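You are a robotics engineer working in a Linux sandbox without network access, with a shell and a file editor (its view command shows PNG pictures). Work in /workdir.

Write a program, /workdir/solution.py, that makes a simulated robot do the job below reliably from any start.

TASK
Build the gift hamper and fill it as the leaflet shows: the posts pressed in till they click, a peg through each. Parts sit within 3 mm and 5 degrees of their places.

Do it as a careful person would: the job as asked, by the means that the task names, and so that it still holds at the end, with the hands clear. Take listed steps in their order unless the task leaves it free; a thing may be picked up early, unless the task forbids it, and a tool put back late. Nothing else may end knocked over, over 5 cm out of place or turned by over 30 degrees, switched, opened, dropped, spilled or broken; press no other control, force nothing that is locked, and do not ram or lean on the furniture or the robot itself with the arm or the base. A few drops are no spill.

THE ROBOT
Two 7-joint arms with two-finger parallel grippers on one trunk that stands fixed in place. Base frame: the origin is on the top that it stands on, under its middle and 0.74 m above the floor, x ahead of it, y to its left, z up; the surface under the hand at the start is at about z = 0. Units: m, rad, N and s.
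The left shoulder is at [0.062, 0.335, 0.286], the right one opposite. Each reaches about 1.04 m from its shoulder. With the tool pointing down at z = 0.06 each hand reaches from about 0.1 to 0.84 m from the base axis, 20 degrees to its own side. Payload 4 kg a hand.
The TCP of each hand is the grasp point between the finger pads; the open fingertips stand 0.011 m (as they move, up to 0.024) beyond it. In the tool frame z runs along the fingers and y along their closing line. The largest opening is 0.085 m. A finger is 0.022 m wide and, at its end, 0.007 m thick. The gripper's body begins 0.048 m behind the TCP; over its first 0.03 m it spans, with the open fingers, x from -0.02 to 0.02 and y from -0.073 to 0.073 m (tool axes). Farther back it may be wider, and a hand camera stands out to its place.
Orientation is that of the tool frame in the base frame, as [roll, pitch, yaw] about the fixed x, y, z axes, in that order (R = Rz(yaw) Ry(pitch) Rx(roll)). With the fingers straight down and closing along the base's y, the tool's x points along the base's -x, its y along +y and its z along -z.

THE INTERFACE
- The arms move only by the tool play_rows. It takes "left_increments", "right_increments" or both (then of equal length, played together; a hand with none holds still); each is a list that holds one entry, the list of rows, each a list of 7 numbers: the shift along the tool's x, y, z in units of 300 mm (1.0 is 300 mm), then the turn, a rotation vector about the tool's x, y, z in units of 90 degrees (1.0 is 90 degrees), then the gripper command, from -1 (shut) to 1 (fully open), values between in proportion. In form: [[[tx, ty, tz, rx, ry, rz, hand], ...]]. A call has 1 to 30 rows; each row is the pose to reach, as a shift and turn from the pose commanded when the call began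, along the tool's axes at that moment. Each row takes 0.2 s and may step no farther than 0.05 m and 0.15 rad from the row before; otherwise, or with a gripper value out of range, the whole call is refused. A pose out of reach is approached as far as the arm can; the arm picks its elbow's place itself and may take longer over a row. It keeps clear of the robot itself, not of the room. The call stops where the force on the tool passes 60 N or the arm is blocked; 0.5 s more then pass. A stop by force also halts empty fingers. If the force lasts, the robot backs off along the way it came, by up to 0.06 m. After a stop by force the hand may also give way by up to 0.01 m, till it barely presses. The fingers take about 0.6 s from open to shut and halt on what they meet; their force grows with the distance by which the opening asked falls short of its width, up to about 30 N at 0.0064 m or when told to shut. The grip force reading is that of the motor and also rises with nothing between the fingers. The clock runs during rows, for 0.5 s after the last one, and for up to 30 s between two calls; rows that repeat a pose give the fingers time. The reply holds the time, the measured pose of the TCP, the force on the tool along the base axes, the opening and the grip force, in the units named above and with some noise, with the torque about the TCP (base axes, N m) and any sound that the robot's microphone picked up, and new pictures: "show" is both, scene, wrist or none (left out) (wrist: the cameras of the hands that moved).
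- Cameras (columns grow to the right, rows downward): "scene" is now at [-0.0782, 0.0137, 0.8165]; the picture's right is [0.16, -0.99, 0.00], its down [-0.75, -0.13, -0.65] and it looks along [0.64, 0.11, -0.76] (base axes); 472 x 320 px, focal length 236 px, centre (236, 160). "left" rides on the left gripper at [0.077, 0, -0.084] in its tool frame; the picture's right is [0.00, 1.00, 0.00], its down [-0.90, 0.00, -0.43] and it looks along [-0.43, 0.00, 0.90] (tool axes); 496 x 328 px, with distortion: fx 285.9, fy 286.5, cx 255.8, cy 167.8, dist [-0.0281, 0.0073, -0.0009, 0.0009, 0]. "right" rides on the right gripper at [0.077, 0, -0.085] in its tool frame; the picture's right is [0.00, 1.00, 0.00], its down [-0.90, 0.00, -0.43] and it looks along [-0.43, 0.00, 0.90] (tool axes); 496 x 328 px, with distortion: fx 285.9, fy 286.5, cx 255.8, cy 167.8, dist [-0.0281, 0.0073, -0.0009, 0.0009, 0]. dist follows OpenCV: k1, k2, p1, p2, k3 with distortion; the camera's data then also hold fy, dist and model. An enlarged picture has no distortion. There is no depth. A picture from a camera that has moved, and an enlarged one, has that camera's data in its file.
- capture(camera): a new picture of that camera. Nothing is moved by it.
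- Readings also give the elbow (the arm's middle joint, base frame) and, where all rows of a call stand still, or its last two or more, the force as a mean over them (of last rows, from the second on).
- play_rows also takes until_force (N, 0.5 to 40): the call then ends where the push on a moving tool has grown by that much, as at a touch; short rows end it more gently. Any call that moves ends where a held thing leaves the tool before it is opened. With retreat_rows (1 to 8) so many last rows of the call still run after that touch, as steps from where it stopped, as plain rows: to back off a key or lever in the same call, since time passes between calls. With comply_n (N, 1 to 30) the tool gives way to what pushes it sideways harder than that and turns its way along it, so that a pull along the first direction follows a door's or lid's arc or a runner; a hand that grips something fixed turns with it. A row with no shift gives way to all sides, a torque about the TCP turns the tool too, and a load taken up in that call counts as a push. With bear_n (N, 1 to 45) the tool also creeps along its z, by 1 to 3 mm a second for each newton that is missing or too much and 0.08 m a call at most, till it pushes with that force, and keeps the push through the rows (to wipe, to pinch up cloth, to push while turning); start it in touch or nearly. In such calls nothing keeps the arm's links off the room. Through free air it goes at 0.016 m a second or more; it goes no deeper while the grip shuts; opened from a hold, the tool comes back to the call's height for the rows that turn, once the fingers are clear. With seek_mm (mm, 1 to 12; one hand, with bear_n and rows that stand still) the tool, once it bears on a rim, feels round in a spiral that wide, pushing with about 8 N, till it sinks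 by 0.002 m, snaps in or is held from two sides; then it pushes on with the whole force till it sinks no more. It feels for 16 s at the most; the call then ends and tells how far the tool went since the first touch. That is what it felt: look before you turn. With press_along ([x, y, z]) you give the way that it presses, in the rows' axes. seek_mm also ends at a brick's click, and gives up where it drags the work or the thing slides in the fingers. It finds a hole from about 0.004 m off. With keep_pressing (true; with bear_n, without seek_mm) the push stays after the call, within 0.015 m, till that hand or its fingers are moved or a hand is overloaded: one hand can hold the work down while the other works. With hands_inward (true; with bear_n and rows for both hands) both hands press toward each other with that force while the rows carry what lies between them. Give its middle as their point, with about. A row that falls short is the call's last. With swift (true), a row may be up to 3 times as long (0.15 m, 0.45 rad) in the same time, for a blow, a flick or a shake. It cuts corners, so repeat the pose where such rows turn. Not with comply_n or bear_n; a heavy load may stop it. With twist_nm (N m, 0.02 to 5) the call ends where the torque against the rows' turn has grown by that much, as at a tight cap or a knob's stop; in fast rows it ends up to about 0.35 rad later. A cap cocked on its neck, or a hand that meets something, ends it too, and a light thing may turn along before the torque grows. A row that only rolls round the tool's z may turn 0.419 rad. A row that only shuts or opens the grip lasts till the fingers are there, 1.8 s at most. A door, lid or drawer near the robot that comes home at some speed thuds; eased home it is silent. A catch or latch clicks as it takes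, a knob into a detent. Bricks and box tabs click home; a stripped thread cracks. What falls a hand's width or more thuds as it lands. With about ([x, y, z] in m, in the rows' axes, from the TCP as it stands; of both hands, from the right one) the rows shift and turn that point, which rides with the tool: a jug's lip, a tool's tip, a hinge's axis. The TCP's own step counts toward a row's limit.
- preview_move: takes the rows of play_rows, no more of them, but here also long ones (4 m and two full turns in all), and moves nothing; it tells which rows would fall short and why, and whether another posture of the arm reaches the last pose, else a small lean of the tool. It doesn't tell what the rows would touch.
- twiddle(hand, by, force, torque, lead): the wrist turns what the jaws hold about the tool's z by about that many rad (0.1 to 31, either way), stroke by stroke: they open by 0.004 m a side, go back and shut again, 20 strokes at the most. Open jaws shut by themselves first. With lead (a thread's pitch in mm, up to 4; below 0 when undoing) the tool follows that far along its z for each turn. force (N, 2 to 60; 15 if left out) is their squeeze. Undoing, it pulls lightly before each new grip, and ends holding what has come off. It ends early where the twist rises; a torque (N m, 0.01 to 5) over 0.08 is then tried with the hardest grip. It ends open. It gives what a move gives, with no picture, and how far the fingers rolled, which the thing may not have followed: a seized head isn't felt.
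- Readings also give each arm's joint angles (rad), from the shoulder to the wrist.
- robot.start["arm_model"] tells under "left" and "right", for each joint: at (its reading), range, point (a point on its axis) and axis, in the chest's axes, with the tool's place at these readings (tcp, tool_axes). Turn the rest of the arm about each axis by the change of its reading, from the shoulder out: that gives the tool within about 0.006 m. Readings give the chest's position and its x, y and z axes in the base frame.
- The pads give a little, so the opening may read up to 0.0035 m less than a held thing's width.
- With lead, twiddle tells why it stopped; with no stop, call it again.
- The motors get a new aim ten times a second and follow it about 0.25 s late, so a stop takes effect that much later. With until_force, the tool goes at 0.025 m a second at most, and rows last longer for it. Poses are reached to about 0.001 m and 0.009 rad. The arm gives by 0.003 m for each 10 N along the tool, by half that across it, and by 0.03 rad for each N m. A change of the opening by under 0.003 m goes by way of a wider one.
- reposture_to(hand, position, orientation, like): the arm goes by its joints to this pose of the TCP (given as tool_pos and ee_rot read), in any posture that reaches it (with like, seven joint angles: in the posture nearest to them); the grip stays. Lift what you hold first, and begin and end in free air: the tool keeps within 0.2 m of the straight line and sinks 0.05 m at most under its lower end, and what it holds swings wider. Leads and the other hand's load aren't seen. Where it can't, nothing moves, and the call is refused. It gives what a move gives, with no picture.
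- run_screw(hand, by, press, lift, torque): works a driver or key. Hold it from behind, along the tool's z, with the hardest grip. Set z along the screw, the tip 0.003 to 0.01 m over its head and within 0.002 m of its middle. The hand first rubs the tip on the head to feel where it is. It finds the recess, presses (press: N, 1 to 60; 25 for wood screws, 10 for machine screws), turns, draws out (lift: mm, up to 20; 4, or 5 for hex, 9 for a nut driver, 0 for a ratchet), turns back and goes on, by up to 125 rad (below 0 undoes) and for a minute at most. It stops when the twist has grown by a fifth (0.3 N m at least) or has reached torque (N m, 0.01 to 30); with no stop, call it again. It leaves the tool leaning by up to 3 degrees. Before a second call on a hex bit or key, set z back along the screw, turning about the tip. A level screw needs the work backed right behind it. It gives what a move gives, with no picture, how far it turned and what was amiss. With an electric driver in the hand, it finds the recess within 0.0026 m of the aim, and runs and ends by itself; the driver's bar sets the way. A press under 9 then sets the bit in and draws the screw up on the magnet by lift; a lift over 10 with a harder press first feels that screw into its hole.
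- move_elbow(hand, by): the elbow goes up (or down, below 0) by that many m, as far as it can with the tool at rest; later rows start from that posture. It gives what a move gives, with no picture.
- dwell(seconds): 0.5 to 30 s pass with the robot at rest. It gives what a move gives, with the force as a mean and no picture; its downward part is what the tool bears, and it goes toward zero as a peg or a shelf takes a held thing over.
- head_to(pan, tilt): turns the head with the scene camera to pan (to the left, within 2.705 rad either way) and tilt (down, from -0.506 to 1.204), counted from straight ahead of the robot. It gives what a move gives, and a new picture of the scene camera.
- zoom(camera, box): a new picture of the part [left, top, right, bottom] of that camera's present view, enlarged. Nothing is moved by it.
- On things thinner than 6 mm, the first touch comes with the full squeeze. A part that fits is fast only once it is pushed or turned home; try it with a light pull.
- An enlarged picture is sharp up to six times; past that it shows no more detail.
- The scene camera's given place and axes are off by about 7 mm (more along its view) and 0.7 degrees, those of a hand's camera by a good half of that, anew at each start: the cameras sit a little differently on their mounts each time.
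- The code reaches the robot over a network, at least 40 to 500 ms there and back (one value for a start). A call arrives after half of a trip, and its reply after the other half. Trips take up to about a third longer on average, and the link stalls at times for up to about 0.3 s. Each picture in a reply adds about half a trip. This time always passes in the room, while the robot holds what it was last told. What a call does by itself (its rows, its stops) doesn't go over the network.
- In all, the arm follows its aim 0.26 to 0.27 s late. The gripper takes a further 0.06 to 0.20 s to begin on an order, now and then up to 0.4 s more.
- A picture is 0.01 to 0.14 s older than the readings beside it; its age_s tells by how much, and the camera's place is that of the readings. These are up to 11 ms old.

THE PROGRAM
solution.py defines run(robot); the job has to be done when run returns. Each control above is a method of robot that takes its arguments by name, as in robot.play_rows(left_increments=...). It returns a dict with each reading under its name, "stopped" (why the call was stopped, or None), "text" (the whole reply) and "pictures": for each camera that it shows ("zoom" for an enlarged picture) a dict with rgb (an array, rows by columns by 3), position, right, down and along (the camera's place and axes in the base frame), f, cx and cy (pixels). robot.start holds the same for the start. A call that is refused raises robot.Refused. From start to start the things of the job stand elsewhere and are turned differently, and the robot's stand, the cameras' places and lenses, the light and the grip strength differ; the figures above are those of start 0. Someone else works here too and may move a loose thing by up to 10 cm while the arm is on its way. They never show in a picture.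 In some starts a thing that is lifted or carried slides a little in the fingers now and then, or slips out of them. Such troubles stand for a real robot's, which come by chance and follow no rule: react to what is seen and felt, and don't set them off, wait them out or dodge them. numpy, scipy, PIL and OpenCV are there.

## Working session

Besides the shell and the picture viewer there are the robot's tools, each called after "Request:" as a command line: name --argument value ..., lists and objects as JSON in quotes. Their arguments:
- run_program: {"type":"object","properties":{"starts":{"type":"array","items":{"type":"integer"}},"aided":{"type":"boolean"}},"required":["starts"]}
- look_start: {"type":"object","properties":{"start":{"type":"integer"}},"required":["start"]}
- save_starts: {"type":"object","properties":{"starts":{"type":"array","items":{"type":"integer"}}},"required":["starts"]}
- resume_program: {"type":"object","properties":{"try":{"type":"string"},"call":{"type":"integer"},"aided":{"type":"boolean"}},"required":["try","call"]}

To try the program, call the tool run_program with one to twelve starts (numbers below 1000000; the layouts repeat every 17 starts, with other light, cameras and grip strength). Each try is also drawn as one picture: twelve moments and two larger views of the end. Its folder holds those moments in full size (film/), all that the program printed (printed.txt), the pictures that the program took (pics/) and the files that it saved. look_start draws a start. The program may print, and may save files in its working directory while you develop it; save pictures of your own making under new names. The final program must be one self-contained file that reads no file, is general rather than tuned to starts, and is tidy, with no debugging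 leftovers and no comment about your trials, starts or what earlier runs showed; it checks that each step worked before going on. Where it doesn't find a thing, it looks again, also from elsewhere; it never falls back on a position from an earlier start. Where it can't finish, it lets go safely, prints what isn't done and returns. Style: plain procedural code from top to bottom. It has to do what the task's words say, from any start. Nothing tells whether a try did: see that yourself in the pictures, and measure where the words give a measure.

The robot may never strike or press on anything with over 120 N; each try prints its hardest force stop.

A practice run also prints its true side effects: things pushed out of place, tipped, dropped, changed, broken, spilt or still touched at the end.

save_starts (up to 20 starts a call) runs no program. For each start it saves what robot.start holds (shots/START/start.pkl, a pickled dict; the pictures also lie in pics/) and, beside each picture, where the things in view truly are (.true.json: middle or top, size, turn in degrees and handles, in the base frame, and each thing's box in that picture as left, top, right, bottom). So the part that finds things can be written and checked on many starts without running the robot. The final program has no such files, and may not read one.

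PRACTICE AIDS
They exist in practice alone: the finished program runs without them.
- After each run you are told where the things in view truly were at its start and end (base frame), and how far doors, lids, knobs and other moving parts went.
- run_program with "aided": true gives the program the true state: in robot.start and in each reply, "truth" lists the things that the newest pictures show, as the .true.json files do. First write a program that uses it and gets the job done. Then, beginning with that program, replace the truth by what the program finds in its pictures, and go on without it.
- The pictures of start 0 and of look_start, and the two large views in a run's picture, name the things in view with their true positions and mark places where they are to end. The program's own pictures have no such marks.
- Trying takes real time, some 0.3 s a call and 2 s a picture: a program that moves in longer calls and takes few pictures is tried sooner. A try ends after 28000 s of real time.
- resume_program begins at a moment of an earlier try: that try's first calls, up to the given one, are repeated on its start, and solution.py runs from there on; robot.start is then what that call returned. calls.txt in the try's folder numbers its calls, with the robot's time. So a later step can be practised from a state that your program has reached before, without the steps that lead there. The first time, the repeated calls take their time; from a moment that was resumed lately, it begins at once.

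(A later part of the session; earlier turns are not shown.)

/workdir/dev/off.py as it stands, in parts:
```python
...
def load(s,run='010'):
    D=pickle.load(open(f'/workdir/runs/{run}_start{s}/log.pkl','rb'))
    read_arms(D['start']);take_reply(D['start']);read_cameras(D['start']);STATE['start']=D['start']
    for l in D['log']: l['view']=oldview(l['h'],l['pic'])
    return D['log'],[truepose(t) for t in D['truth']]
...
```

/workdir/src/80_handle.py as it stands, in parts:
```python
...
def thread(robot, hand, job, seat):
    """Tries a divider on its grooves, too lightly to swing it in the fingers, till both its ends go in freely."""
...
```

```bash
cd /workdir && cat src/40_vision.py; grep -h "SEATED\|SETBACK in do\|STEP 1[34]" runs/020_start{103,110,124,126,122}/log.txt | grep -A1 -B1 "lid\|tray" | cut -c1-120
```

```text
# ---------------------------------------------------------------- pictures

def camera_of(picture):
    axes = np.transpose([picture["right"], picture["down"], picture["along"]])
    return pose(picture["position"], Rotation.from_matrix(axes).as_rotvec())


def read_cameras(start):
    STATE["scene"] = {"given mount": np.eye(4), "mount": np.eye(4)}
    for hand in HANDS:
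        picture = start["pictures"][hand]
        STATE[hand]["given mount"] = STATE[hand]["mount"] = inverse(tool(hand)) @ camera_of(picture)
        STATE[hand]["whole view"] = as_view(hand, picture)


def as_view(camera, picture):
    """A picture with the tool's pose as it was taken."""
    return {"camera": camera, "image": np.asarray(picture["rgb"], np.float32), "f": picture["f"],
            "middle": np.array([picture["cx"], picture["cy"]]) - 0.5, "blockers": [], "clear": None,
            "tool": camera_of(picture) @ inverse(STATE[camera]["given mount"])}


def blockers(hand, place):
    """The fingers and what they hold, which hide a part of the hand's picture."""
    found = [(place, finger_boxes(reading(hand, "opening")) + [[-1 * MM], [1 * MM]])]
    if STATE[hand]["held"]:
        found.append((place @ STATE[hand]["in hand"], SHAPES[STATE[hand]["held"]["kind"]]["boxes"]))
    elif STATE[other_hand(hand)]["held"]:
        found.append(bodies(other_hand(hand), tool(other_hand(hand)))[0])
    return found


def look(robot, hand, *things):
    """A picture of the hand's camera, enlarged as far as it still shows these things, if any are named."""
    whole = {**STATE[hand]["whole view"], "tool": tool(hand)}
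    size = np.array(whole["image"].shape[1::-1])
    low, high = np.zeros(2), size
    if things:
        places = pixels(whole, np.concatenate([apply(place, SHAPES[kind]["corners"]) for kind, place in things]))
        low, high = np.clip(places.min(0) - 35, 0, size), np.clip(places.max(0) + 35, 0, size)
        span = size * np.clip(((high - low) / size).max(), 0.35, 1)
        low = np.clip((low + high - span) / 2, 0, size - span)
        high = low + span
    view = as_view(hand, robot.zoom(camera=hand, box=[int(v) for v in (*low, *high)])["pictures"]["zoom"])
    view["blockers"] = blockers(hand, view["tool"])
    STATE[hand]["tool"] = view["tool"]
    return view


def eye(view):
    return view["tool"] @ STATE[view["camera"]]["mount"]


def pixels(view, points):
    seen = apply(inverse(eye(view)), points)
    return view["f"] * seen[..., :2] / np.maximum(seen[..., 2:], 1e-3) + view["middle"]


def in_picture(view, places, border=3):
    return ((places > border) & (places < np.array(view["image"].shape[1::-1]) - 1 - border)).all(-1)


def colours_at(image, places):
    places = places.astype(np.float32)
    return cv2.remap(image, places[..., 0], places[..., 1], cv2.INTER_LINEAR, borderMode=cv2.BORDER_REPLICATE)


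def finger_boxes(opening):
    """The fingers and their links, in the tool's frame."""
    tip, gap = tip_length(opening) / MM, opening / 2 / MM
    boxes = []
    for side in (-1, 1):
        for width, inner, outer, near, far in ((22, 0, 7.2, 0, 38), (22, 7, 14, 6.5, 38), (30, -3, 30, 38, 58),
                                               (40, -8, 42, 58, 80)):
            boxes.append(block(width, outer - inner, tip - far, tip - near, 0, side * (gap + (inner + outer) / 2)))
    return np.array(boxes) * MM


def hidden(points, source, place, boxes):
    """Which points lie behind these boxes, which stand at this pose, as seen from the source."""
    back = inverse(place)
    start = apply(back, points)
    way = apply(back, source) - start
    way = 1 / np.where(np.abs(way) < 1e-9, 1e-9, way)
    ends = (boxes[None] - start[:, None, None]) * way[:, None, None]
    enter, leave = ends.min(2).max(2), ends.max(2).min(2)
    return ((enter < leave) & (leave > 0) & (enter < 1)).any(1)


def unexplained(view, known):
    """The pixels that show neither the hand, nor its load, nor one of these things."""
    mask = np.ones(view["image"].shape[:2], np.uint8)
    for place, boxes in view["blockers"] + [(place, SHAPES[kind]["boxes"]) for kind, place in known if kind != "stand"]:
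        for box in boxes:
            cv2.fillConvexPoly(mask, cv2.convexHull(pixels(view, apply(place, corners(*box))).astype(np.int32)), 0)
    return mask.astype(np.float32)


def covered(view, points, others):
    """Which points the picture does not show: they are outside it, or behind the fingers or other things."""
    source, middle = eye(view)[:3, 3], points.mean(0)
    way, size = (source - middle) / norm(source - middle), norm(points - middle, 1).max()
    lost = ~in_picture(view, pixels(view, points), 5)
    for place, boxes in view["blockers"] + [(place, SHAPES[kind]["boxes"]) for kind, place in others]:
        if norm(np.cross(place[:3, 3] - middle, way)) < size + norm(np.abs(boxes).max((0, 1))) and not lost.all():
            lost[~lost] = hidden(points[~lost], source, place, boxes)
    return lost


# ---------------------------------------------------------------- fitting a shape's edges to pictures

def edge_samples(kind, place, view, others):
    """The part's visible edge points in the picture, their normals there, and how they shift across
    the edge (px) when the part moves along and about its own axes."""
    model = SHAPES[kind]
    lifted = apply(place, model["points"] + 0.45 * MM * model["outward"])
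    pieces = [(piece, place @ at) for piece, at in model.get("pieces", [(kind, np.eye(4))])]
    keep = np.flatnonzero(~covered(view, lifted, pieces + others) | (kind in ("pads", "stand")))
    into = inverse(eye(view)) @ place
    points = model["points"][keep]
    seen, ways = apply(into, points), model["tangents"][keep] @ into[:3, :3].T
    flat_seen = seen[:, :2] / seen[:, 2:]
    along = ways[:, :2] - flat_seen * ways[:, 2:]
    long_enough = norm(along, 1) > 0.25
    normals = np.c_[-along[:, 1], along[:, 0]] / np.maximum(norm(along, 1), 1e-6)[:, None]
    pull = np.c_[normals, -(normals * flat_seen).sum(1)] * view["f"] / seen[:, 2:]
    own = pull @ into[:3, :3]
    samples = {"index": keep, "at": view["f"] * flat_seen + view["middle"], "normal": normals,
               "part": np.c_[own, np.cross(points, own)], "scale": view["f"] / seen[:, 2]}
    return {key: value[long_enough] for key, value in samples.items()}


def edge_profiles(view, samples, reach):
    """The picture's slope across each edge point, in half pixels from -reach to reach."""
    across = np.arange(-2 * reach - 4, 2 * reach + 5) / 2
    places = samples["at"][:, None] + across[None, :, None] * samples["normal"][:, None]
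    along = samples["normal"][:, None, ::-1] * (1, -1)
    strip = sum(colours_at(view["image"], places + step * along) for step in (-2, -1, 0, 1, 2)) / 5
    slope = (strip[:, 6:-2] - strip[:, 2:-6] + 0.5 * (strip[:, 7:-1] - strip[:, 1:-7])
             + strip[:, 5:-3] - strip[:, 3:-5]) / 4.5
    grey = slope.mean(2, keepdims=True)
    steep = np.sqrt((grey[..., 0] ** 2) + 2 * ((slope - grey) ** 2).sum(2))
    if view["clear"] is not None:  # an edge whose crest is masked goes with its flanks
        crest, uphill = np.indices(steep.shape)[1], np.sign(np.gradient(steep, axis=1)).astype(int)
        for _ in range(5):
            crest = np.clip(crest + np.take_along_axis(uphill, crest, 1), 0, steep.shape[1] - 1)
        steep *= np.take_along_axis(colours_at(view["clear"], places[:, 4:-4]), crest, 1)
    return steep, strip[:, 4:-4].mean(2)


def edge_strength(steep, brightness):
    return steep ** 2 / (steep ** 2 + (1.5 + 0.025 * brightness) ** 2)


def nearest_edges(view, samples, reach):
    """The offset (px) of the best edge near each point, and its strength from 0 to 1."""
    steep, brightness = edge_profiles(view, samples, reach + 1)
    offsets = (np.arange(1, steep.shape[1] - 1) - (steep.shape[1] - 1) / 2) / 2
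    before, here, after = steep[:, :-2], steep[:, 1:-1], steep[:, 2:]
    merit = ((here > before) & (here >= after)) * here * np.exp(-2 * (offsets / reach) ** 2)
    best = np.arange(len(steep)), merit.argmax(1)
    bend = np.minimum(before[best] + after[best] - 2 * here[best], -1e-6)
    offset = offsets[best[1]] + np.clip(0.25 * (before[best] - after[best]) / bend, -0.25, 0.25)
    return offset, edge_strength(here[best], brightness[:, 1:-1][best]) * (merit[best] > 0)


def search(kind, place, view, spread, others):
    """The pose within about this spread (along and about the part's axes) that lays most edges on edges."""
    samples = edge_samples(kind, place, view, others)
    if len(samples["at"]) < 8:
        return place
    samples = {key: value[::len(value) // 300 + 1] for key, value in samples.items()}
    shift = samples["part"] @ spread
    reach = int(np.clip(2.5 * np.percentile(norm(shift, 1), 90), 4, 70))
    strength = edge_strength(*edge_profiles(view, samples, reach))
    strength = strength - 0.8 * cv2.blur(strength, (21, 1))
    chance = np.random.default_rng(0)
    trials, rows = chance.normal(size=(2500, 6)), np.arange(len(shift))
    for width in (0.3, 0.15, 0.07, 0.03):
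        blur = max(1.0, 2 * 0.7 * width * np.median(norm(shift, 1)))
        smooth = cv2.GaussianBlur(cv2.dilate(strength, np.ones((1, 2 * int(blur / 2) + 1))), (0, 1), blur)
        columns = np.clip(np.rint(2 * (trials @ shift.T + reach)).astype(int), 0, 4 * reach)
        merit = smooth[rows, columns].mean(1) - 0.002 * (trials ** 2).sum(1)
        best = trials[np.argsort(-merit)[:25]]
        trials = np.r_[best, np.repeat(best, 40, 0) + width * chance.normal(size=(1000, 6))]
    return place @ pose(*np.split(spread @ best[0], 2))


def edge_weights(offset, strength, width):
    return strength ** 2 / (1 + (offset / width) ** 2) ** 2


def refine(kind, place, views, spread, others, anchor):
    """Least squares on the nearest edges, held to the anchor pose by the spread.
    Returns the pose and the share of the visible edges that the pictures bear out."""
    support = 0.0
    for reach, width in ((3, 2.0), (3, 1.2), (2, 0.9), (2, 0.9)):
        off = inverse(place) @ anchor
        matrix, right = np.eye(6), np.linalg.solve(spread, np.r_[off[:3, 3], turn_of(off)])
        found = []
        for view in views:
            samples = edge_samples(kind, place, view, others)
            if len(samples["at"]):
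                offset, strength = nearest_edges(view, samples, reach)
                shift, weight = samples["part"] @ spread, 0.5 * edge_weights(offset, strength, width)
                matrix += shift.T @ (shift * weight[:, None])
                right += shift.T @ (offset * weight)
                found += list(strength * (np.abs(offset) < np.maximum(1.0, 0.4 * MM * samples["scale"])))
        place = place @ pose(*np.split(spread @ np.linalg.solve(matrix, right), 2))
        support = np.sum(found) / (len(found) + 5)
    return place, support


def fit(kind, place, views, spread, others=(), frame=None):
    """Fits the part to the views. The spread is along and about the axes of the frame; without one, along
    and about the base's axes at the part."""
    into = inverse(place) @ (pose(place[:3, 3]) if frame is None else frame)
    turn = into[:3, :3]
    spread = np.block([[turn, np.cross(into[:3, 3], turn.T).T], [np.zeros((3, 3)), turn]]) * np.maximum(spread, 1e-5)
    return refine(kind, search(kind, place, views[0], spread, list(others)), views, spread, list(others), place)


def level(shift, turn):
    """The spread of a part that lies flat."""
    return shift, shift, 0, 0, 0, turn


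def seat_camera(view):
    """Shifts the camera on its hand till the open fingers show where they should."""
    pads, support = fit("pads", view["tool"], [view], (0.005, 0.005, 0.005, 0, 0, 0.008), frame=view["tool"])
    if support > 0.6:
        STATE[view["camera"]]["mount"] = inverse(pads) @ eye(view)


def fit_mounts(parts, views):
    """Finds where the cameras truly sit on the hands, from views of the fingers and of parts that lie flat."""
    places = [place for _, place in parts] + [view["tool"] for view in views]
    sightings = []
    for count, view in enumerate(views):
        for number, (kind, place) in [*enumerate(parts), (len(parts) + count, ("pads", view["tool"]))]:
            others = parts[:number] + parts[number + 1:]
            if len(edge_samples(kind, place, view, others)["at"]) > 0.25 * len(SHAPES[kind]["points"]):
                spread = np.array((0.004, 0.004, 0.002, 0.006, 0.006, 0.02)) * (0.2 if kind == "pads" else 1)
                apparent, support = fit(kind, place, [view], spread, others)
                samples = edge_samples(kind, apparent, view, others)
                if support > 0.55:
                    offset, strength = nearest_edges(view, samples, 2)
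                    sightings.append((view, number, SHAPES[kind]["points"][samples["index"]], samples["normal"],
                                      samples["at"] + offset[:, None] * samples["normal"],
                                      edge_weights(offset, strength, 0.9) * (3 if kind == "pads" else 1)))
    spread = np.r_[np.tile(np.repeat((0.005, 0.008), 3), 2), np.tile(level(0.02, 0.1), len(parts)),
                   np.zeros(6 * len(views))] + 1e-7
    for step in range(12):
        matrix, right = np.eye(len(spread)), np.zeros(len(spread))
        for number, hand in enumerate(HANDS):
            off = inverse(STATE[hand]["mount"]) @ STATE[hand]["given mount"]
            right[6 * number:6 * number + 6] = np.r_[off[:3, 3], turn_of(off)] / spread[:6]
        for view, number, points, normals, found, weight in sightings:
            into = inverse(eye(view)) @ places[number]
            seen = apply(into, points)
            miss = ((found - pixels(view, apply(places[number], points))) * normals).sum(1)
            pull = np.c_[normals, -(normals * seen[:, :2]).sum(1) / seen[:, 2]] * view["f"] / seen[:, 2:]
            own = pull @ into[:3, :3]
            which = np.r_[6 * HANDS.index(view["camera"]) + np.arange(6), 12 + 6 * number + np.arange(6)]
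            shift = np.c_[-pull, -np.cross(seen, pull), own, np.cross(points, own)] * spread[which]
            if step > 2:
                weight = weight / (1 + (miss / 0.7) ** 2) / (1 + np.average(miss ** 2, weights=weight) / 0.64)
            matrix[np.ix_(which, which)] += shift.T @ (shift * weight[:, None])
            right[which] += shift.T @ (miss * weight)
        changes = [pose(c[:3], c[3:]) for c in (np.linalg.solve(matrix, right) * spread).reshape(-1, 6)]
        for hand, change in zip(HANDS, changes):
            STATE[hand]["mount"] = STATE[hand]["mount"] @ change
        places = [place @ change for place, change in zip(places, changes[2:])]
    return places[:len(parts)]
 SEATED deep tray miss=0.9 [0.68 0.54 0.11] [-3.4  0.1  0.8]
 SEATED long divider miss=0.5 [-0.44 -0.26  0.08] [0.  0.1 0.8]
--
 SEATED pale jar miss=0.2 [0.02 0.22 0.03] [ 0.   0.1 -0. ]
 SEATED shallow tray miss=0.4 [-0.38 -0.29 -0.12] [-1.8  1.   4. ]
 SEATED plain divider miss=0.3 [ 0.19 -0.28 -0.09] [-0.  -0.1 -2.1]
--
 SEATED blue bar miss=0.6 [-0.43  0.39 -0.65] [ 0.3  0.6 -2.3]
STEP 13 lid call 496 cpu 86
 SEATED lid miss=0.5 [0.47 0.06 0.09] [ 0.9 -0.1 -2.2]
STEP 14 post call 557 cpu 94
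--
 SEATED peg miss=0.3 [-0.28 -0.15 -0.54] [-0.  -0.1 -6.1]
 SEATED deep tray miss=0.8 [-0.7   0.25  0.13] [-1.5 -0.7 -4.1]
 SEATED long divider miss=0.3 [0.18 0.25 0.07] [-0.  -0.2 -0.4]
--
 SEATED pale jar miss=0.4 [ 0.22  0.3  -0.02] [-0.  -0.1 -0. ]
 SEATED shallow tray miss=0.4 [-0.38 -0.05 -0.27] [-1.6 -0.9 -2.6]
 SEATED plain divider miss=0.7 [-0.6   0.25  0.08] [ 0.  -0.2 -0.6]
--
 SEATED blue bar miss=1.2 [-1.03 -0.65 -0.43] [ 0.   0.5 -4. ]
STEP 13 lid call 589 cpu 89
 SEATED lid miss=1.6 [ 1.11  1.18 -0.42] [-1.6 -1.3 -3.1]
STEP 14 post call 631 cpu 95
--
 SEATED peg miss=0.7 [-0.08  0.66 -0.62] [-0.1 -0.   6.5]
 SEATED deep tray miss=0.4 [0.31 0.17 0.27] [-0.9  0.7 -1.2]
 SEATED long divider miss=0.4 [0.39 0.09 0.08] [-0.   0.1 -2.8]
--
 SEATED pale jar miss=0.4 [ 0.44  0.   -0.05] [ 0.1 -0.2 -0. ]
 SEATED shallow tray miss=1.0 [ 0.82  0.44 -0.03] [-1.8  1.9  0.9]
 SEATED plain divider miss=0.0 [-0.01  0.03 -0.07] [-0.  -0.  -4.3]
--
 SEATED blue bar miss=1.5 [-0.54 -1.4  -0.63] [0.3 1.  2.7]
STEP 13 lid call 640 cpu 89
 SEATED lid miss=2.0 [-1.55 -1.26  0.12] [-0.2  0.7 -3.5]
STEP 14 post call 675 cpu 95
--
 SEATED peg miss=1.5 [ 1.4   0.52 -0.3 ] [-0.1 -0.1 -3.3]
 SEATED deep tray miss=0.5 [0.3  0.29 0.06] [-2.7 -0.4 -4.7]
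 SEATED long divider miss=0.5 [-0.46  0.07  0.1 ] [-0.2 -0.  -2.7]
--
 SEATED pale jar miss=0.8 [ 0.02  0.79 -0.07] [-0.1  0.   0. ]
 SEATED shallow tray miss=0.3 [ 0.14  0.19 -0.06] [-0.6  2.5  2.3]
 SEATED plain divider miss=0.2 [-0.07  0.19 -0.01] [ 0.  -0.1  1. ]
--
 SEATED blue bar miss=1.4 [-0.85  1.06 -0.52] [-0.2  1.  -6.7]
STEP 13 lid call 928 cpu 114
 SEATED lid miss=2.1 [ 2.08 -0.14 -0.63] [1.3 0.6 0.4]
STEP 14 post call 979 cpu 121
--
 SEATED peg miss=1.1 [-0.99 -0.37 -0.65] [-0.  -0.   3.6]
 SEATED deep tray miss=0.4 [ 0.37  0.13 -0.07] [-2.8  0.3 -0.4]
 SEATED long divider miss=0.4 [-0.23  0.29  0.19] [-0.1  0.1 -1. ]
--
 SEATED pale jar miss=1.7 [-1.35  1.1  -0.11] [-0.1 -0.3  0. ]
 SEATED shallow tray miss=1.2 [-0.93  0.72 -0.18] [-2.2 -1.3  0.7]
 SEATED plain divider miss=0.3 [-0.29 -0.06  0.05] [ 0.  -0.   3.3]
--
 SEATED blue bar miss=1.0 [-0.96 -0.13 -0.59] [-0.2  0.5  3.1]
STEP 13 lid call 1081 cpu 96
 SEATED lid miss=2.8 [ 2.59 -0.97 -0.04] [ 0.5  0.4 -0.3]
STEP 13 lid call 1142 cpu 114
 SEATED lid miss=0.7 [-0.19 -0.67  0.35] [-0.4 -0.1 -0.8]
STEP 14 post call 1176 cpu 121
```

```bash
cd /workdir && export OMP_NUM_THREADS=1 OPENBLAS_NUM_THREADS=1; cat src/50_finding.py | sed -n 1,90p; cat dev/t28.py; grep -n "divider\|def tray" -A3 src/30_shapes.py | cut -c1-170 | head -70
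```

```text
# ---------------------------------------------------------------- finding parts in a picture

# Colours as (log red/green, log blue/green, log brightness), less those of the mat.
TINTS = (("mat", 0, 0, -0.1), ("rosewood", 0.49, -0.03, -0.35), ("bamboo", 0.34, -0.2, 0.15),
         ("red", 1.05, 0.03, -0.25), ("red", 0.68, 0.08, 0.25), ("yellow", 0.36, -0.75, 0.2),
         ("brown", 0.72, -0.5, -0.55), ("green", -0.16, -0.27, -0.15), ("blue", -0.13, 0.39, -0.2),
         ("charcoal", 0.18, 0.18, -0.85), ("white", 0.22, 0.08, 0.6))
BENCH = np.array([[0.33, -0.47], [0.88, 0.76]])  # the corners of the region that is searched
CELL = 2 * MM


def tints(image):
    logs = np.log(cv2.GaussianBlur(image, (0, 0), 0.7) + 6)
    return np.dstack([logs[..., 0] - logs[..., 1], logs[..., 2] - logs[..., 1], logs.mean(2)])


def read_mat(view):
    tint = tints(view["image"])
    STATE[view["camera"]]["mat"] = np.median(tint[(tint[..., 0] < -0.08) & (tint[..., 2] > 3.8)], 0)


def share(view, colour):
    """How surely each pixel has this colour."""
    if "shares" not in view:
        tint = tints(view["image"]) - STATE[view["camera"]]["mat"]
        far = np.array([(((tint - t[1:]) / (0.1, 0.1, 0.4)) ** 2).sum(2) for t in TINTS], np.float32)
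        likely = np.exp(0.5 * (far.min(0) - far))
        view["shares"] = likely / likely.sum(0)
    return view["shares"][[t[0] == colour for t in TINTS]].sum(0)


def colour_match(kind, place, view, others):
    """The share of the part's visible surface that has its colour; labels and glare count for neither."""
    points = apply(place, SHAPES[kind]["skin"])
    places = pixels(view, points[~covered(view, points, others)])[None]
    if not places.size:
        return 0.0
    own, white = (colours_at(share(view, colour), places).sum() for colour in (SHAPES[kind]["colour"], "white"))
    return (own + 0.1 * white) / (places.shape[1] - 0.8 * white + 1)


def plan_view(view, layers, height, middle, yaw, reach):
    """The layers as they would look from straight above, if all lay at this height; also the plan's pose."""
    frame = flat(*middle, height, yaw) @ flat(-reach, -reach)
    into = inverse(eye(view)) @ frame
    lens = np.array([[view["f"], 0, view["middle"][0]], [0, view["f"], view["middle"][1]], [0, 0, 1]])
    size = int(2 * reach / CELL)
    return cv2.warpPerspective(layers, lens @ (into[:3, [0, 1, 3]] * (CELL, CELL, 1)), (size, size),
                               flags=cv2.INTER_LINEAR | cv2.WARP_INVERSE_MAP), frame


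def likely_places(kind, view, known, count):
    """The poses on the table where an oblong of the part's size and colour stands out best."""
    model, source, along = SHAPES[kind], eye(view)[:3, 3], eye(view)[:3, 2]
    middle, reach = (source - along * source[2] / min(along[2], -0.5))[:2], 0.85 * source[2]
    length, width = np.rint(np.ptp(model["corners"], axis=0)[:2] / CELL).astype(int) | 1
    clear = unexplained(view, known)
    grey = np.log(cv2.GaussianBlur(view["image"].mean(2), (0, 0), 0.7) + 6)
    own = share(view, model["colour"])
    layers = np.dstack([clear, clear * own, clear * share(view, "white"), grey])
    found = []
    for yaw in np.arange(0, np.pi, max(0.07, 6 / length) if length != width else np.pi):
        plan, frame = plan_view(view, layers, model["face"], middle, yaw, reach)
        inner, outer = (cv2.boxFilter(plan, -1, (length + more, width + more), normalize=False) for more in (0, 6))
        merit = inner[..., 1] / (inner[..., 0] - 0.6 * inner[..., 2] + 0.1 * length * width)
        merit -= 0.6 * (outer - inner)[..., 1] / ((outer - inner)[..., 0] + 10)
        for axis, along, across in ((0, length, width), (1, width, length)):
            edge = np.minimum(1, 8 * np.abs(np.gradient(plan[..., 3], axis=axis))
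                              + 3 * np.abs(np.gradient(plan[..., 1], axis=axis))) * (plan[..., 0] > 0.99)
            edge = cv2.blur(edge, (along, 1) if axis == 0 else (1, along))
            merit += 0.2 * (np.roll(edge, across // 2, axis) + np.roll(edge, -(across // 2), axis))
        merit *= inner[..., 0] > 0.6 * length * width
        for row, column in np.argwhere((merit > 0.55) & (merit == cv2.dilate(merit, np.ones((9, 9))))):
            spot = apply(frame, (column * CELL, row * CELL, 0))[:2]
            if (spot > BENCH[0]).all() and (spot < BENCH[1]).all():
                found.append((merit[row, column], *spot, yaw))
    best = []
    for merit, x, y, yaw in sorted(found, reverse=True):
        if len(best) < count and all(np.hypot(x - b[0], y - b[1]) > 0.012 or abs(np.sin(yaw - b[2])) > 0.3 for b in best):
            best.append((x, y, yaw))
    return [flat(x, y, 0, yaw) for x, y, yaw in best]
exec(open('/workdir/dev/off.py').read())
R=[]
for run in sys.argv[1:]:
    try: D=LOG(run)
    except Exception: continue
    calls=D['calls'].all() if hasattr(D['calls'],'all') else D['calls'];del D
    P=lambda r,h: pose(r[h+'_tool_pos'],Rotation.from_euler('xyz',r[h+'_ee_rot']).as_rotvec())
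    for k,(name,kw,r) in enumerate(calls[:-3]):
        if kw.get('until_force')==7 and r['stopped']:
            h='left' if 'left_increments' in kw else 'right';rim=P(r,h)[2,3]
            row=np.array(calls[k+2][1].get(h+'_increments',[[[0]*7]])[0][-1]);nom=P(calls[k+1][2],h)@pose(row[:3]*0.3,row[3:6]*np.pi/2)
            tries=[];j=k+2;ok=False
            while j<len(calls) and calls[j][1].get('until_force') not in (7,5,3):
                if calls[j][1].get('until_force')==1.5:
                    d=inverse(nom)@P(calls[j][2],h);tries.append((*(d[:2,3]*1000),turn_of(d)[2]*1000,(P(calls[j][2],h)[2,3]-rim)*1000,bool(calls[j][2]['stopped'])))
                if calls[j][1].get('until_force')==3.5:
                    ok=True;d=inverse(nom)@P(calls[j][2],h);end=(*(d[:2,3]*1000),turn_of(d)[2]*1000,(P(calls[j][2],h)[2,3]-rim)*1000);break
                j+=1
            R.append((run,k,h,ok,tries,end if ok else None))
pickle.dump(R,open('/tmp/thread.pkl','wb'))
82:def tray(height, grooves):
83-    return shape("bamboo", [block(160, 124, 5, height), block(147, 111, 0, 5)],
84-                 [block(148, 112, 9, height)] + [block(a, b, 9, height, x) for a, b, x in grooves], spacing=3)
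85-
--
146:    "long divider": shape("rosewood", [block(153, 4, 0, 30)], [block(5, 4, 15, 30)]),
147:    "short divider": shape("rosewood", [block(117, 4, 0, 30)], [block(5, 4, 0, 15)]),
148:    "plain divider": shape("bamboo", [block(117, 4, 0, 25)]),
149-    "dark jar": jar("red", "brown"),
150-    "pale jar": jar("yellow", "yellow"),
151-    "red bar": tea_bar("red"),
```

```bash
cd /workdir && export OMP_NUM_THREADS=1 OPENBLAS_NUM_THREADS=1; grep -n '"deep tray": \|"shallow tray": ' -A1 src/30_shapes.py | cut -c1-170; python3 - <<'E'
import pickle,numpy as np
R=pickle.load(open('/tmp/thread.pkl','rb'))
for run,k,h,ok,tries,end in R:
    if run.startswith('020') and len(tries)>2 or not ok and run[-3:] in('122',):
        print(run[-3:],k,h[0],int(ok),' '.join(f"({x:.1f},{y:.1f},{a:.0f}|{z:.1f}{'' if s else '*'})" for x,y,a,z,s in tries),None if end is None else np.round(end,1))
E
```

```text
144:    "deep tray": tray(59, [(154, 5, 0), (5, 118, 0)]),
145:    "shallow tray": tray(41, [(5, 118, -25.3), (5, 118, 25.3)]),
146-    "long divider": shape("rosewood", [block(153, 4, 0, 30)], [block(5, 4, 15, 30)]),
103 266 l 1 (-0.7,0.1,-1|-1.9) (1.0,-0.4,-2|-1.2) (-0.3,-0.4,-3|-2.9) [  0.4   0.3  -2.5 -31.8]
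110 95 l 1 (0.2,0.5,-1|-1.5) (-0.1,0.3,8|-1.7) (0.5,0.2,-3|-1.3) (-0.5,0.2,-3|-3.5*) [  0.   -0.   -2.9 -50.3]
110 266 l 1 (-0.6,0.1,2|-0.4) (-0.0,0.1,2|-0.5) (0.8,0.1,5|-0.6) (-0.0,-0.1,-3|-1.3) (0.8,-0.9,2|-2.2) [  0.9  -0.7  -0.2 -31.6]
110 329 l 1 (-0.4,0.0,2|-1.9) (0.6,0.4,3|-1.2) (0.8,0.1,2|-2.2) [ 0.3  0.1  2.1 -4. ]
122 61 l 0 (-0.1,-0.3,2|-1.2*) (-0.3,0.5,2|-1.3) (-0.5,0.5,3|-1.4) (0.9,-0.4,1|-1.7*) (0.7,0.7,4|-0.9) (-0.1,-0.3,-3|-1.6) (0.3,-0.2,5|-1.8) (-0.7,0.4,-10|-1.1) None
122 134 l 0 (-0.0,0.2,-5|-1.3) (0.1,0.4,2|-1.8) (-1.5,-0.8,-3|-0.6) (-0.3,0.8,-3|-1.1) (-0.0,0.7,-3|-1.6) (1.1,-1.0,-4|-1.2) (-0.3,1.0,11|-0.4) (-0.3,0.1,-3|-1.2) None
122 201 l 0 (-0.2,1.1,-1|-0.1) (-0.1,0.1,-1|-1.3) (0.2,-0.4,-4|-0.5) (0.5,-0.7,-4|-0.7) (0.8,0.4,5|-1.0) (-0.4,-0.7,3|-0.9) (0.1,0.0,8|-1.0) (0.1,-0.1,-8|-0.8) None
122 278 l 0 (-0.4,-0.0,5|-1.2) (0.2,-0.4,4|-1.8) (-0.1,-0.7,5|-1.5) (-0.0,-0.4,-4|-1.3) (0.1,0.5,-4|-1.7*) (0.3,-0.4,4|-1.9) (-0.8,0.1,5|-0.7) (0.1,1.0,-4|-1.2) None
122 338 l 0 (0.0,0.5,3|-1.3) (0.4,0.1,-3|-1.8) (-0.5,0.4,4|-0.8) (-0.2,1.3,3|-0.4) (0.0,0.7,-2|-1.4) (0.1,-0.2,-2|-1.4) (-0.1,-0.3,7|-1.3) (-0.0,0.1,-7|-1.6) None
122 622 l 0 (0.2,-0.1,-1|-1.4) (0.5,-0.1,-1|-1.4) (0.6,-0.1,-1|-1.4) (0.1,0.1,-1|-1.0) (-0.0,-0.8,-1|-0.8) (-0.6,1.3,-1|0.2) (-0.2,-0.9,8|-1.0) (-0.1,-0.2,-4|-1.0) None
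122 668 l 0 (0.4,0.3,1|-0.7) (0.2,-0.2,-1|-1.3) (-0.2,-0.5,1|-0.9) (-0.9,0.3,1|-0.3) (0.1,-0.7,-1|-1.2) (0.2,0.7,-1|-0.7) (0.0,0.2,8|-0.5) (-0.0,-0.6,-8|-1.3) None
122 712 l 0 (0.3,0.4,-4|-0.6) (-0.1,0.2,-3|-1.1) (0.1,0.1,2|-1.2) (-0.3,-0.2,-0|-0.7) (0.1,-0.7,1|-1.2) (-0.2,-0.6,-0|-1.0) (0.0,0.1,8|-0.9) (0.0,0.1,-4|-1.0) None
122 815 l 1 (-0.6,0.5,-2|-0.8) (-0.8,0.5,-1|-1.3) (0.5,0.0,-2|-2.0*) [ -6.4  -0.   -4.4 -31.8]
124 90 l 1 (0.2,0.2,3|-1.6) (-0.4,0.0,3|-1.3) (0.8,0.2,2|-1.7) (-0.6,-0.1,2|-1.5) (-0.0,-0.3,3|-1.6) (-0.5,0.7,3|-3.6*) [  0.5   0.9   2.8 -50.2]
124 267 l 1 (-0.1,0.3,-3|-1.7) (-0.1,0.1,-3|-1.0) (0.2,0.1,2|-1.8) (-0.6,0.2,2|-1.8) (-0.2,-0.4,2|-1.4) (1.0,0.7,-0|-2.0) [ 0.8  0.8  1.  -2.5]
124 331 l 0 (-0.2,0.5,0|-1.7) (0.7,-0.8,0|-0.5) (0.5,0.2,0|-1.3) (-0.6,0.2,0|-1.4) (0.2,-0.2,0|-1.0) (-0.3,0.3,-2|-1.0) (0.1,0.3,7|-1.4) (0.5,-0.3,-10|-0.3) None
124 387 l 1 (0.9,-0.1,-4|-1.5) (-0.3,-0.2,1|-1.3) (0.5,0.5,5|-1.3) (0.2,0.6,-2|-1.8) (-0.1,-0.6,-2|-1.1) (-0.4,0.5,-3|-2.5*) [ -0.4   0.8  -3.2 -32.4]
126 96 l 0 (-0.4,0.5,-4|-1.1) (-0.3,-0.6,-3|-1.3) (-0.1,0.4,2|-1.5) (-0.9,-0.2,2|-0.9) (0.1,-0.1,2|-1.5*) (-0.8,-0.6,2|-0.8) (-0.2,0.2,5|-1.4) (-0.5,0.3,-7|-1.0) None
126 366 l 0 (-1.1,1.6,-2|0.1) (0.2,-0.6,5|-1.5) (1.1,0.8,-4|-0.4) (-1.4,-0.2,5|-0.9) (0.4,-0.8,-1|-1.4) (0.3,-0.1,-1|-1.0) (-1.0,0.1,8|-0.7) (0.4,0.5,-9|-0.5) None
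126 430 l 0 (1.1,0.0,4|-0.5) (-0.2,0.5,-5|-0.2) (1.0,0.1,-1|-0.9) (-0.5,1.0,1|-0.3) (-1.1,-1.8,-1|-1.0) (0.6,1.0,-1|-0.3) (0.9,0.8,6|-0.7) (0.8,0.8,-10|-0.5) None
126 495 l 0 (-1.4,0.5,-2|-0.1) (0.3,0.3,-4|-0.6) (0.3,0.0,-4|-0.9) (-0.7,0.2,-4|-1.0) (-0.8,-0.3,1|-1.5) (1.5,0.7,1|-0.2) (0.3,0.0,10|-0.7) (-0.7,-0.5,-7|-1.3) None
126 564 l 0 (0.9,0.6,-1|-0.5) (1.2,-0.6,-2|-0.8) (0.5,-0.5,-1|-1.1) (-0.3,0.3,-1|-0.7) (1.1,0.4,-1|-0.6) (0.4,1.4,-1|0.2) (1.6,0.5,6|-0.3) (-0.7,-0.9,-10|-1.8) None
126 630 l 1 (0.2,0.8,-0|-0.6) (0.4,-0.2,-0|-1.5) (0.3,-0.3,-0|-2.0) [-0.1 -0.3 -0.3 -2.8]
```

```bash
cd /workdir && export OMP_NUM_THREADS=1 OPENBLAS_NUM_THREADS=1; grep -v "^   #" runs/020_start122/log.txt | sed -n '/STEP 1 /,/STEP 2 /p' | grep -v "lined up" | cut -c1-150 | head -120; cat dev/show.py
```

```text
STEP 1 long divider call 67 cpu 35
 > choose long divider cpu 35
 > overview cpu 35
  fit[30] hamper v[70] su=0.96 col=1.00 d=[ 0.09  0.2  -0.18] [ 0.3 -1.7 -0.8] at [537.  114.9  -0.2]
 > take long divider left cost=0.0 open=13 grasp=[ 0.  0. 39.] [3141.6    0.     0. ] cpu 36
  fit[31] long divider v[73] su=0.93 col=0.92 d=[0.05 0.03 0.  ] [-0.  -0.  -0.8] at [702.8 173.2   5. ]
  fit[32] long divider v[75] su=0.90 col=0.92 d=[ 0.02 -0.05  0.  ] [ 0.   0.  -0.3] at [702.8 173.3   5. ]
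  fit[33] long divider v[81] su=0.84 col=0.90 d=[0.29 0.14 0.07] [ 0.8 -0.2  0.7] at [702.9 173.8  65.9]
  fit[34] long divider v[81] su=0.91 col=0.90 d=[0.36 0.16 1.42] [ 2.2 -0.   0.7] at [702.9 173.9  67.2]
  fit[35] long divider v[81] su=0.90 col=0.88 d=[0.39 0.25 7.91] [-1.9 -0.   0.1] at [702.8 173.9  73.7]
 LOAD moved 0.3mm 1mrad [0.29 0.14 0.07] [ 0.8 -0.2  0.7]
 > seat_part long divider cpu 36
 > aim_at_seat long divider cpu 36
  fit[36] long divider v[83] su=0.93 col=0.85 d=[ 0.37 -0.01  0.08] [-0.4 -0.4 -0.8] at [530.  113.7 113.9]
  fit[37] long divider v[83] su=0.92 col=0.85 d=[0.47 0.02 1.37] [-1.6 -0.  -1.2] at [529.9 113.8 115.2]
  fit[38] long divider v[83] su=0.90 col=0.83 d=[0.48 0.07 5.49] [-4.2 -0.  -1.4] at [529.9 113.8 119.3]
 LOAD moved 0.2mm 2mrad [ 0.08 -0.15  0.01] [-1.2 -0.2 -1.6]
  fit[39] long divider v[85] su=0.93 col=0.83 d=[0.38 0.01 0.07] [-0.2 -0.4 -1.1] at [528.5 116.7  81.4]
  fit[40] long divider v[85] su=0.92 col=0.83 d=[0.47 0.03 1.44] [-1.1 -0.  -1.5] at [528.5 116.8  82.8]
  fit[41] long divider v[85] su=0.91 col=0.81 d=[0.49 0.08 5.39] [-3.7 -0.  -1.3] at [528.4 116.8  86.7]
 LOAD moved 0.0mm 0mrad [ 0.01  0.01 -0.  ] [ 0.2 -0.  -0.3]
  fit[42] hamper v[70, 83, 85] su=0.96 col=1.00 d=[ 0.08 -0.05 -0.03] [-0.1 -1.8 -0.5] at [537.1 115.   -0. ]
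  fit[43] deep tray v[70, 83, 85] su=0.96 col=0.92 d=[ 0.02 -0.01 -0.  ] [-0.1 -0.4  0. ] at [537.  115.4  11. ]
 > thread long divider cpu 37
 > square_up long divider cpu 37
 > aim_at_seat long divider cpu 37
  fit[44] long divider v[160] su=0.93 col=0.84 d=[0.16 0.05 0.06] [-0.8 -0.1 -0.4] at [529.2 115.3 114.4]
  fit[45] long divider v[160] su=0.92 col=0.84 d=[0.21 0.05 1.21] [-2.3 -0.  -0.4] at [529.2 115.3 115.6]
  fit[46] long divider v[160] su=0.89 col=0.82 d=[0.23 0.1  4.71] [-4.7  0.  -0.2] at [529.1 115.4 119.1]
 LOAD moved 0.2mm 1mrad [0.16 0.05 0.06] [-0.8 -0.1 -0.4]
  fit[47] long divider v[162] su=0.93 col=0.84 d=[0.15 0.06 0.06] [-0.6 -0.1 -0.5] at [528.9 113.7  81.6]
  fit[48] long divider v[162] su=0.92 col=0.83 d=[0.19 0.06 1.19] [-1.9 -0.  -0.5] at [528.9 113.7  82.7]
  fit[49] long divider v[162] su=0.90 col=0.82 d=[0.21 0.11 4.82] [-4.4  0.  -0.2] at [528.9 113.7  86.3]
 LOAD moved 0.0mm 0mrad [-0.01  0.01 -0.  ] [ 0.2  0.  -0. ]
  fit[50] hamper v[70, 160, 162] su=0.96 col=1.00 d=[-0.06  0.05 -0.15] [-0.4 -1.7  0.7] at [537.  114.9  -0.2]
  fit[51] deep tray v[70, 160, 162] su=0.96 col=0.92 d=[ 0.01  0.01 -0.01] [ 0.1 -0.3  0.4] at [536.9 115.3  10.8]
 > thread long divider cpu 38
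 > square_up long divider cpu 38
 > aim_at_seat long divider cpu 38
  fit[52] long divider v[230] su=0.93 col=0.85 d=[-0.05  0.02  0.11] [-1.3 -0.2 -0.2] at [528.9 114.3 114.4]
  fit[53] long divider v[230] su=0.92 col=0.85 d=[-0.04  0.01  1.22] [-3.6 -0.  -0.4] at [528.9 114.3 115.5]
  fit[54] long divider v[230] su=0.91 col=0.83 d=[-0.03  0.07  4.96] [-6.1 -0.  -0.2] at [528.8 114.3 119.2]
 LOAD moved 0.1mm 1mrad [-0.05  0.02  0.11] [-1.3 -0.2 -0.2]
  fit[55] long divider v[232] su=0.93 col=0.85 d=[-0.05  0.03  0.13] [-0.9 -0.3 -0.3] at [529.1 114.8  81.6]
  fit[56] long divider v[232] su=0.92 col=0.84 d=[-0.03  0.03  1.13] [-2.8 -0.  -0.3] at [529.1 114.8  82.6]
  fit[57] long divider v[232] su=0.91 col=0.83 d=[-0.02  0.09  4.96] [-5.4 -0.  -0.2] at [529.1 114.8  86.4]
 LOAD moved 0.0mm 0mrad [0.   0.01 0.02] [ 0.4 -0.  -0. ]
  fit[58] hamper v[70, 230, 232] su=0.96 col=1.00 d=[-0.09  0.2  -0.22] [ 0.  -2.1  0.3] at [536.8 114.8  -0.2]
  fit[59] deep tray v[70, 230, 232] su=0.96 col=0.92 d=[ 0.01  0.02 -0.01] [ 0.3 -0.3  0.5] at [536.7 115.2  10.8]
 > thread long divider cpu 39
 > square_up long divider cpu 39
 > aim_at_seat long divider cpu 39
  fit[60] long divider v[307] su=0.93 col=0.84 d=[ 0.11 -0.02  0.06] [-1.1 -0.1 -0.4] at [528.2 113.2 113.4]
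  fit[61] long divider v[307] su=0.91 col=0.84 d=[ 0.14 -0.03  1.24] [-3.  -0.  -0.2] at [528.2 113.3 114.5]
  fit[62] long divider v[307] su=0.90 col=0.82 d=[0.17 0.01 4.81] [-5.4  0.   0. ] at [528.2 113.3 118.1]
 LOAD moved 0.1mm 1mrad [ 0.11 -0.02  0.06] [-1.1 -0.1 -0.4]
  fit[63] long divider v[309] su=0.93 col=0.83 d=[0.12 0.   0.06] [-0.7 -0.1 -0.3] at [529.4 115.2  82.8]
  fit[64] long divider v[309] su=0.92 col=0.82 d=[0.15 0.   1.2 ] [-2.2 -0.  -0.2] at [529.4 115.3  83.9]
  fit[65] long divider v[309] su=0.91 col=0.81 d=[0.18 0.04 4.56] [-4.5  0.   0. ] at [529.3 115.3  87.3]
 LOAD moved 0.0mm 0mrad [ 0.01  0.02 -0.01] [ 0.4 -0.   0.1]
  fit[66] hamper v[70, 307, 309] su=0.95 col=1.00 d=[ 0.1   0.01 -0.13] [-0.3 -1.6 -0.4] at [536.8 114.9  -0.1]
  fit[67] deep tray v[70, 307, 309] su=0.96 col=0.92 d=[ 0.02  0.01 -0.01] [ 0.2 -0.3  0.5] at [536.7 115.3  10.9]
 > thread long divider cpu 40
 > square_up long divider cpu 40
 > aim_at_seat long divider cpu 40
  fit[68] long divider v[367] su=0.93 col=0.83 d=[-0.01 -0.02  0.09] [-0.1 -0.2 -0.1] at [527.9 114.2 113.7]
  fit[69] long divider v[367] su=0.92 col=0.82 d=[-0.01 -0.02  1.41] [-1.  -0.   0.4] at [527.9 114.2 115. ]
  fit[70] long divider v[367] su=0.91 col=0.81 d=[0.02 0.02 5.53] [-3.8  0.   0.7] at [527.9 114.2 119.1]
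 LOAD moved 0.1mm 0mrad [-0.01 -0.02  0.09] [-0.1 -0.2 -0.1]
  fit[71] long divider v[369] su=0.93 col=0.84 d=[-0.   -0.01  0.08] [-0.  -0.2 -0.2] at [528.6 114.9  81.7]
  fit[72] long divider v[369] su=0.92 col=0.83 d=[-0.01 -0.01  1.37] [-0.8 -0.  -0.1] at [528.6 114.9  83. ]
  fit[73] long divider v[369] su=0.91 col=0.81 d=[0.02 0.03 5.07] [-3.1  0.   0.1] at [528.6 114.9  86.7]
 LOAD moved 0.0mm 0mrad [ 0.    0.   -0.01] [ 0.  -0.  -0.2]
  fit[74] hamper v[70, 367, 369] su=0.95 col=1.00 d=[ 0.01  0.02 -0.1 ] [-0.1 -1.6 -0.5] at [536.8 114.9  -0.1]
  fit[75] deep tray v[70, 367, 369] su=0.96 col=0.92 d=[ 0.03  0.01 -0.  ] [ 0.2 -0.4  0.4] at [536.7 115.3  10.9]
 > thread long divider cpu 41
 > square_up long divider cpu 41
 ! SETBACK in seat_part the long divider did not go in
 > recover cpu 41
 > put_aside cpu 41
 > set_down cpu 41
  fit[76] long divider v[437] su=0.93 col=0.88 d=[ 0.05 -0.03  0.07] [-0.4 -0.2  0.3] at [569.5 357.5  40.2]
  fit[77] long divider v[437] su=0.92 col=0.88 d=[ 0.05 -0.03  1.3 ] [-1.5 -0.   0.6] at [569.5 357.5  41.5]
  fit[78] long divider v[437] su=0.92 col=0.88 d=[ 0.07 -0.01  4.62] [-3.4  0.   0.9] at [569.5 357.6  44.8]
 LOAD moved 0.1mm 1mrad [ 0.05 -0.03  0.07] [-0.4 -0.2  0.3]
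 > let_go cpu 42
  missing before []
 > survey cpu 42
  missing after []
STEP 1 long divider call 452 cpu 44
 > choose long divider cpu 44
 > overview cpu 44
  fit[79] hamper v[455] su=0.96 col=1.00 d=[-1.15  0.45 -0.26] [-0.9  2.6  1. ] at [536.8 114.6  -0.3]
 > take long divider left cost=0.2 open=13 grasp=[ 0.  0. 39.] [   0.  3141.6    0. ] cpu 44
  fit[80] long divider v[458] su=0.94 col=0.88 d=[ 0.76  1.3  -0.  ] [0. 0. 2.] at [569.8 360.9  -0. ]
  fit[81] long divider v[460] su=0.93 col=0.87 d=[-0.23 -0.3   0.  ] [-0.   0.   2.3] at [570.  361.2   0. ]
  fit[82] long divider v[467] su=0.94 col=0.86 d=[-0.12 -0.    0.15] [ 1.3  0.5 -0.2] at [569.6 361.9  59.1]
  fit[83] long divider v[467] su=0.94 col=0.86 d=[-0.23  0.01  0.78] [ 2.8  0.  -0.2] at [569.7 361.9  59.7]
  fit[84] long divider v[467] su=0.94 col=0.86 d=[-0.25  0.01  1.02] [ 2.9  0.1 -0.2] at [569.8 361.9  60. ]
 LOAD moved 0.2mm 1mrad [-0.12 -0.    0.15] [ 1.3  0.5 -0.2]
 > seat_part long divider cpu 44
 > aim_at_seat long divider cpu 44
  fit[85] long divider v[469] su=0.92 col=0.83 d=[-0.08 -0.03  0.14] [0.6 0.4 0.1] at [528.4 115.3 114.1]
  fit[86] long divider v[469] su=0.92 col=0.83 d=[-0.15 -0.02  0.87] [1.8 0.  0.3] at [528.3 115.3 114.8]
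  fit[87] long divider v[469] su=0.92 col=0.84 d=[-0.15 -0.05  4.16] [3.4 0.  0.4] at [528.4 115.3 118.1]
 LOAD moved 0.1mm 1mrad [ 0.04 -0.03 -0.01] [-0.7 -0.1  0.3]
  fit[88] long divider v[471] su=0.92 col=0.84 d=[-0.15 -0.02  0.14] [0.6 0.5 0.2] at [530.3 113.9  80.5]
  fit[89] long divider v[471] su=0.92 col=0.84 d=[-0.23 -0.01  0.91] [1.6 0.  0.4] at [530.3 113.8  81.3]
  fit[90] long divider v[471] su=0.92 col=0.83 d=[-0.24 -0.03  2.77] [2.5 0.1 0.5] at [530.3 113.8  83.1]
 LOAD moved 0.1mm 0mrad [-0.07  0.01  0.  ] [-0.1  0.1  0.1]
  fit[91] hamper v[455, 469, 471] su=0.94 col=1.00 d=[ 0.17  0.06 -0.31] [-1.7  3.1 -0.4] at [536.7 114.7  -0.3]
  fit[92] deep tray v[455, 469, 471] su=0.96 col=0.94 d=[ 0.02  0.01 -0.02] [-0.   0.3 -0.3] at [536.5 115.1  10.7]
 > thread long divider cpu 45
 > square_up long divider cpu 45
 > push_home long divider cpu 45
 > let_go cpu 45
 > look_round cpu 45
  fit[93] hamper v[491] su=0.96 col=1.00 d=[-0.08  0.05 -0.09] [-0.6 -3.   0.3] at [536.6 114.6  -0.1]
  fit[94] hamper v[493] su=0.92 col=1.00 d=[-0.46 -0.04 -0.32] [-4.2 -1.6 -0.6] at [536.7 114.2  -0.3]
  fit[95] hamper v[495] su=0.94 col=1.00 d=[-0.05 -0.05 -0.38] [-0.9 -1.4 -0.6] at [536.7 114.6  -0.4]
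# usage: show.py run out k fit[:viewindex] ...
exec(open('/workdir/dev/off.py').read())
run,k=sys.argv[1],float(sys.argv[2]);D=LOG(run);STATE.update(D['state'])
ims=[]
for a in sys.argv[3:]:
    if a[0]=='v':
        v=D['views'][int(a[1:])];ims.append(cv2.resize(v['image'][...,::-1],None,fx=k,fy=k,interpolation=cv2.INTER_CUBIC));continue
    n,_,j=a.partition(':');j=int(j or 0);f=D['fits'][int(n)]
    v={**D['views'][f['views'][j]],'blockers':f['blockers'][j]};v['image']=v['image'].astype(np.float32)
    if f['shape'] is not None: SHAPES['hamper']=f['shape']
    ims.append(overlay(v,[(f['kind'],f['pose'])],k,f['others']))
c=2 if len(ims)>1 and k>1 else min(3,len(ims))
while len(ims)%c: ims.append(ims[0]*0)
ims=[cv2.resize(i,ims[0].shape[1::-1]) for i in ims]
cv2.imwrite('/workdir/pics/a.png',np.vstack([np.hstack(ims[i:i+c]) for i in range(0,len(ims),c)]))
```

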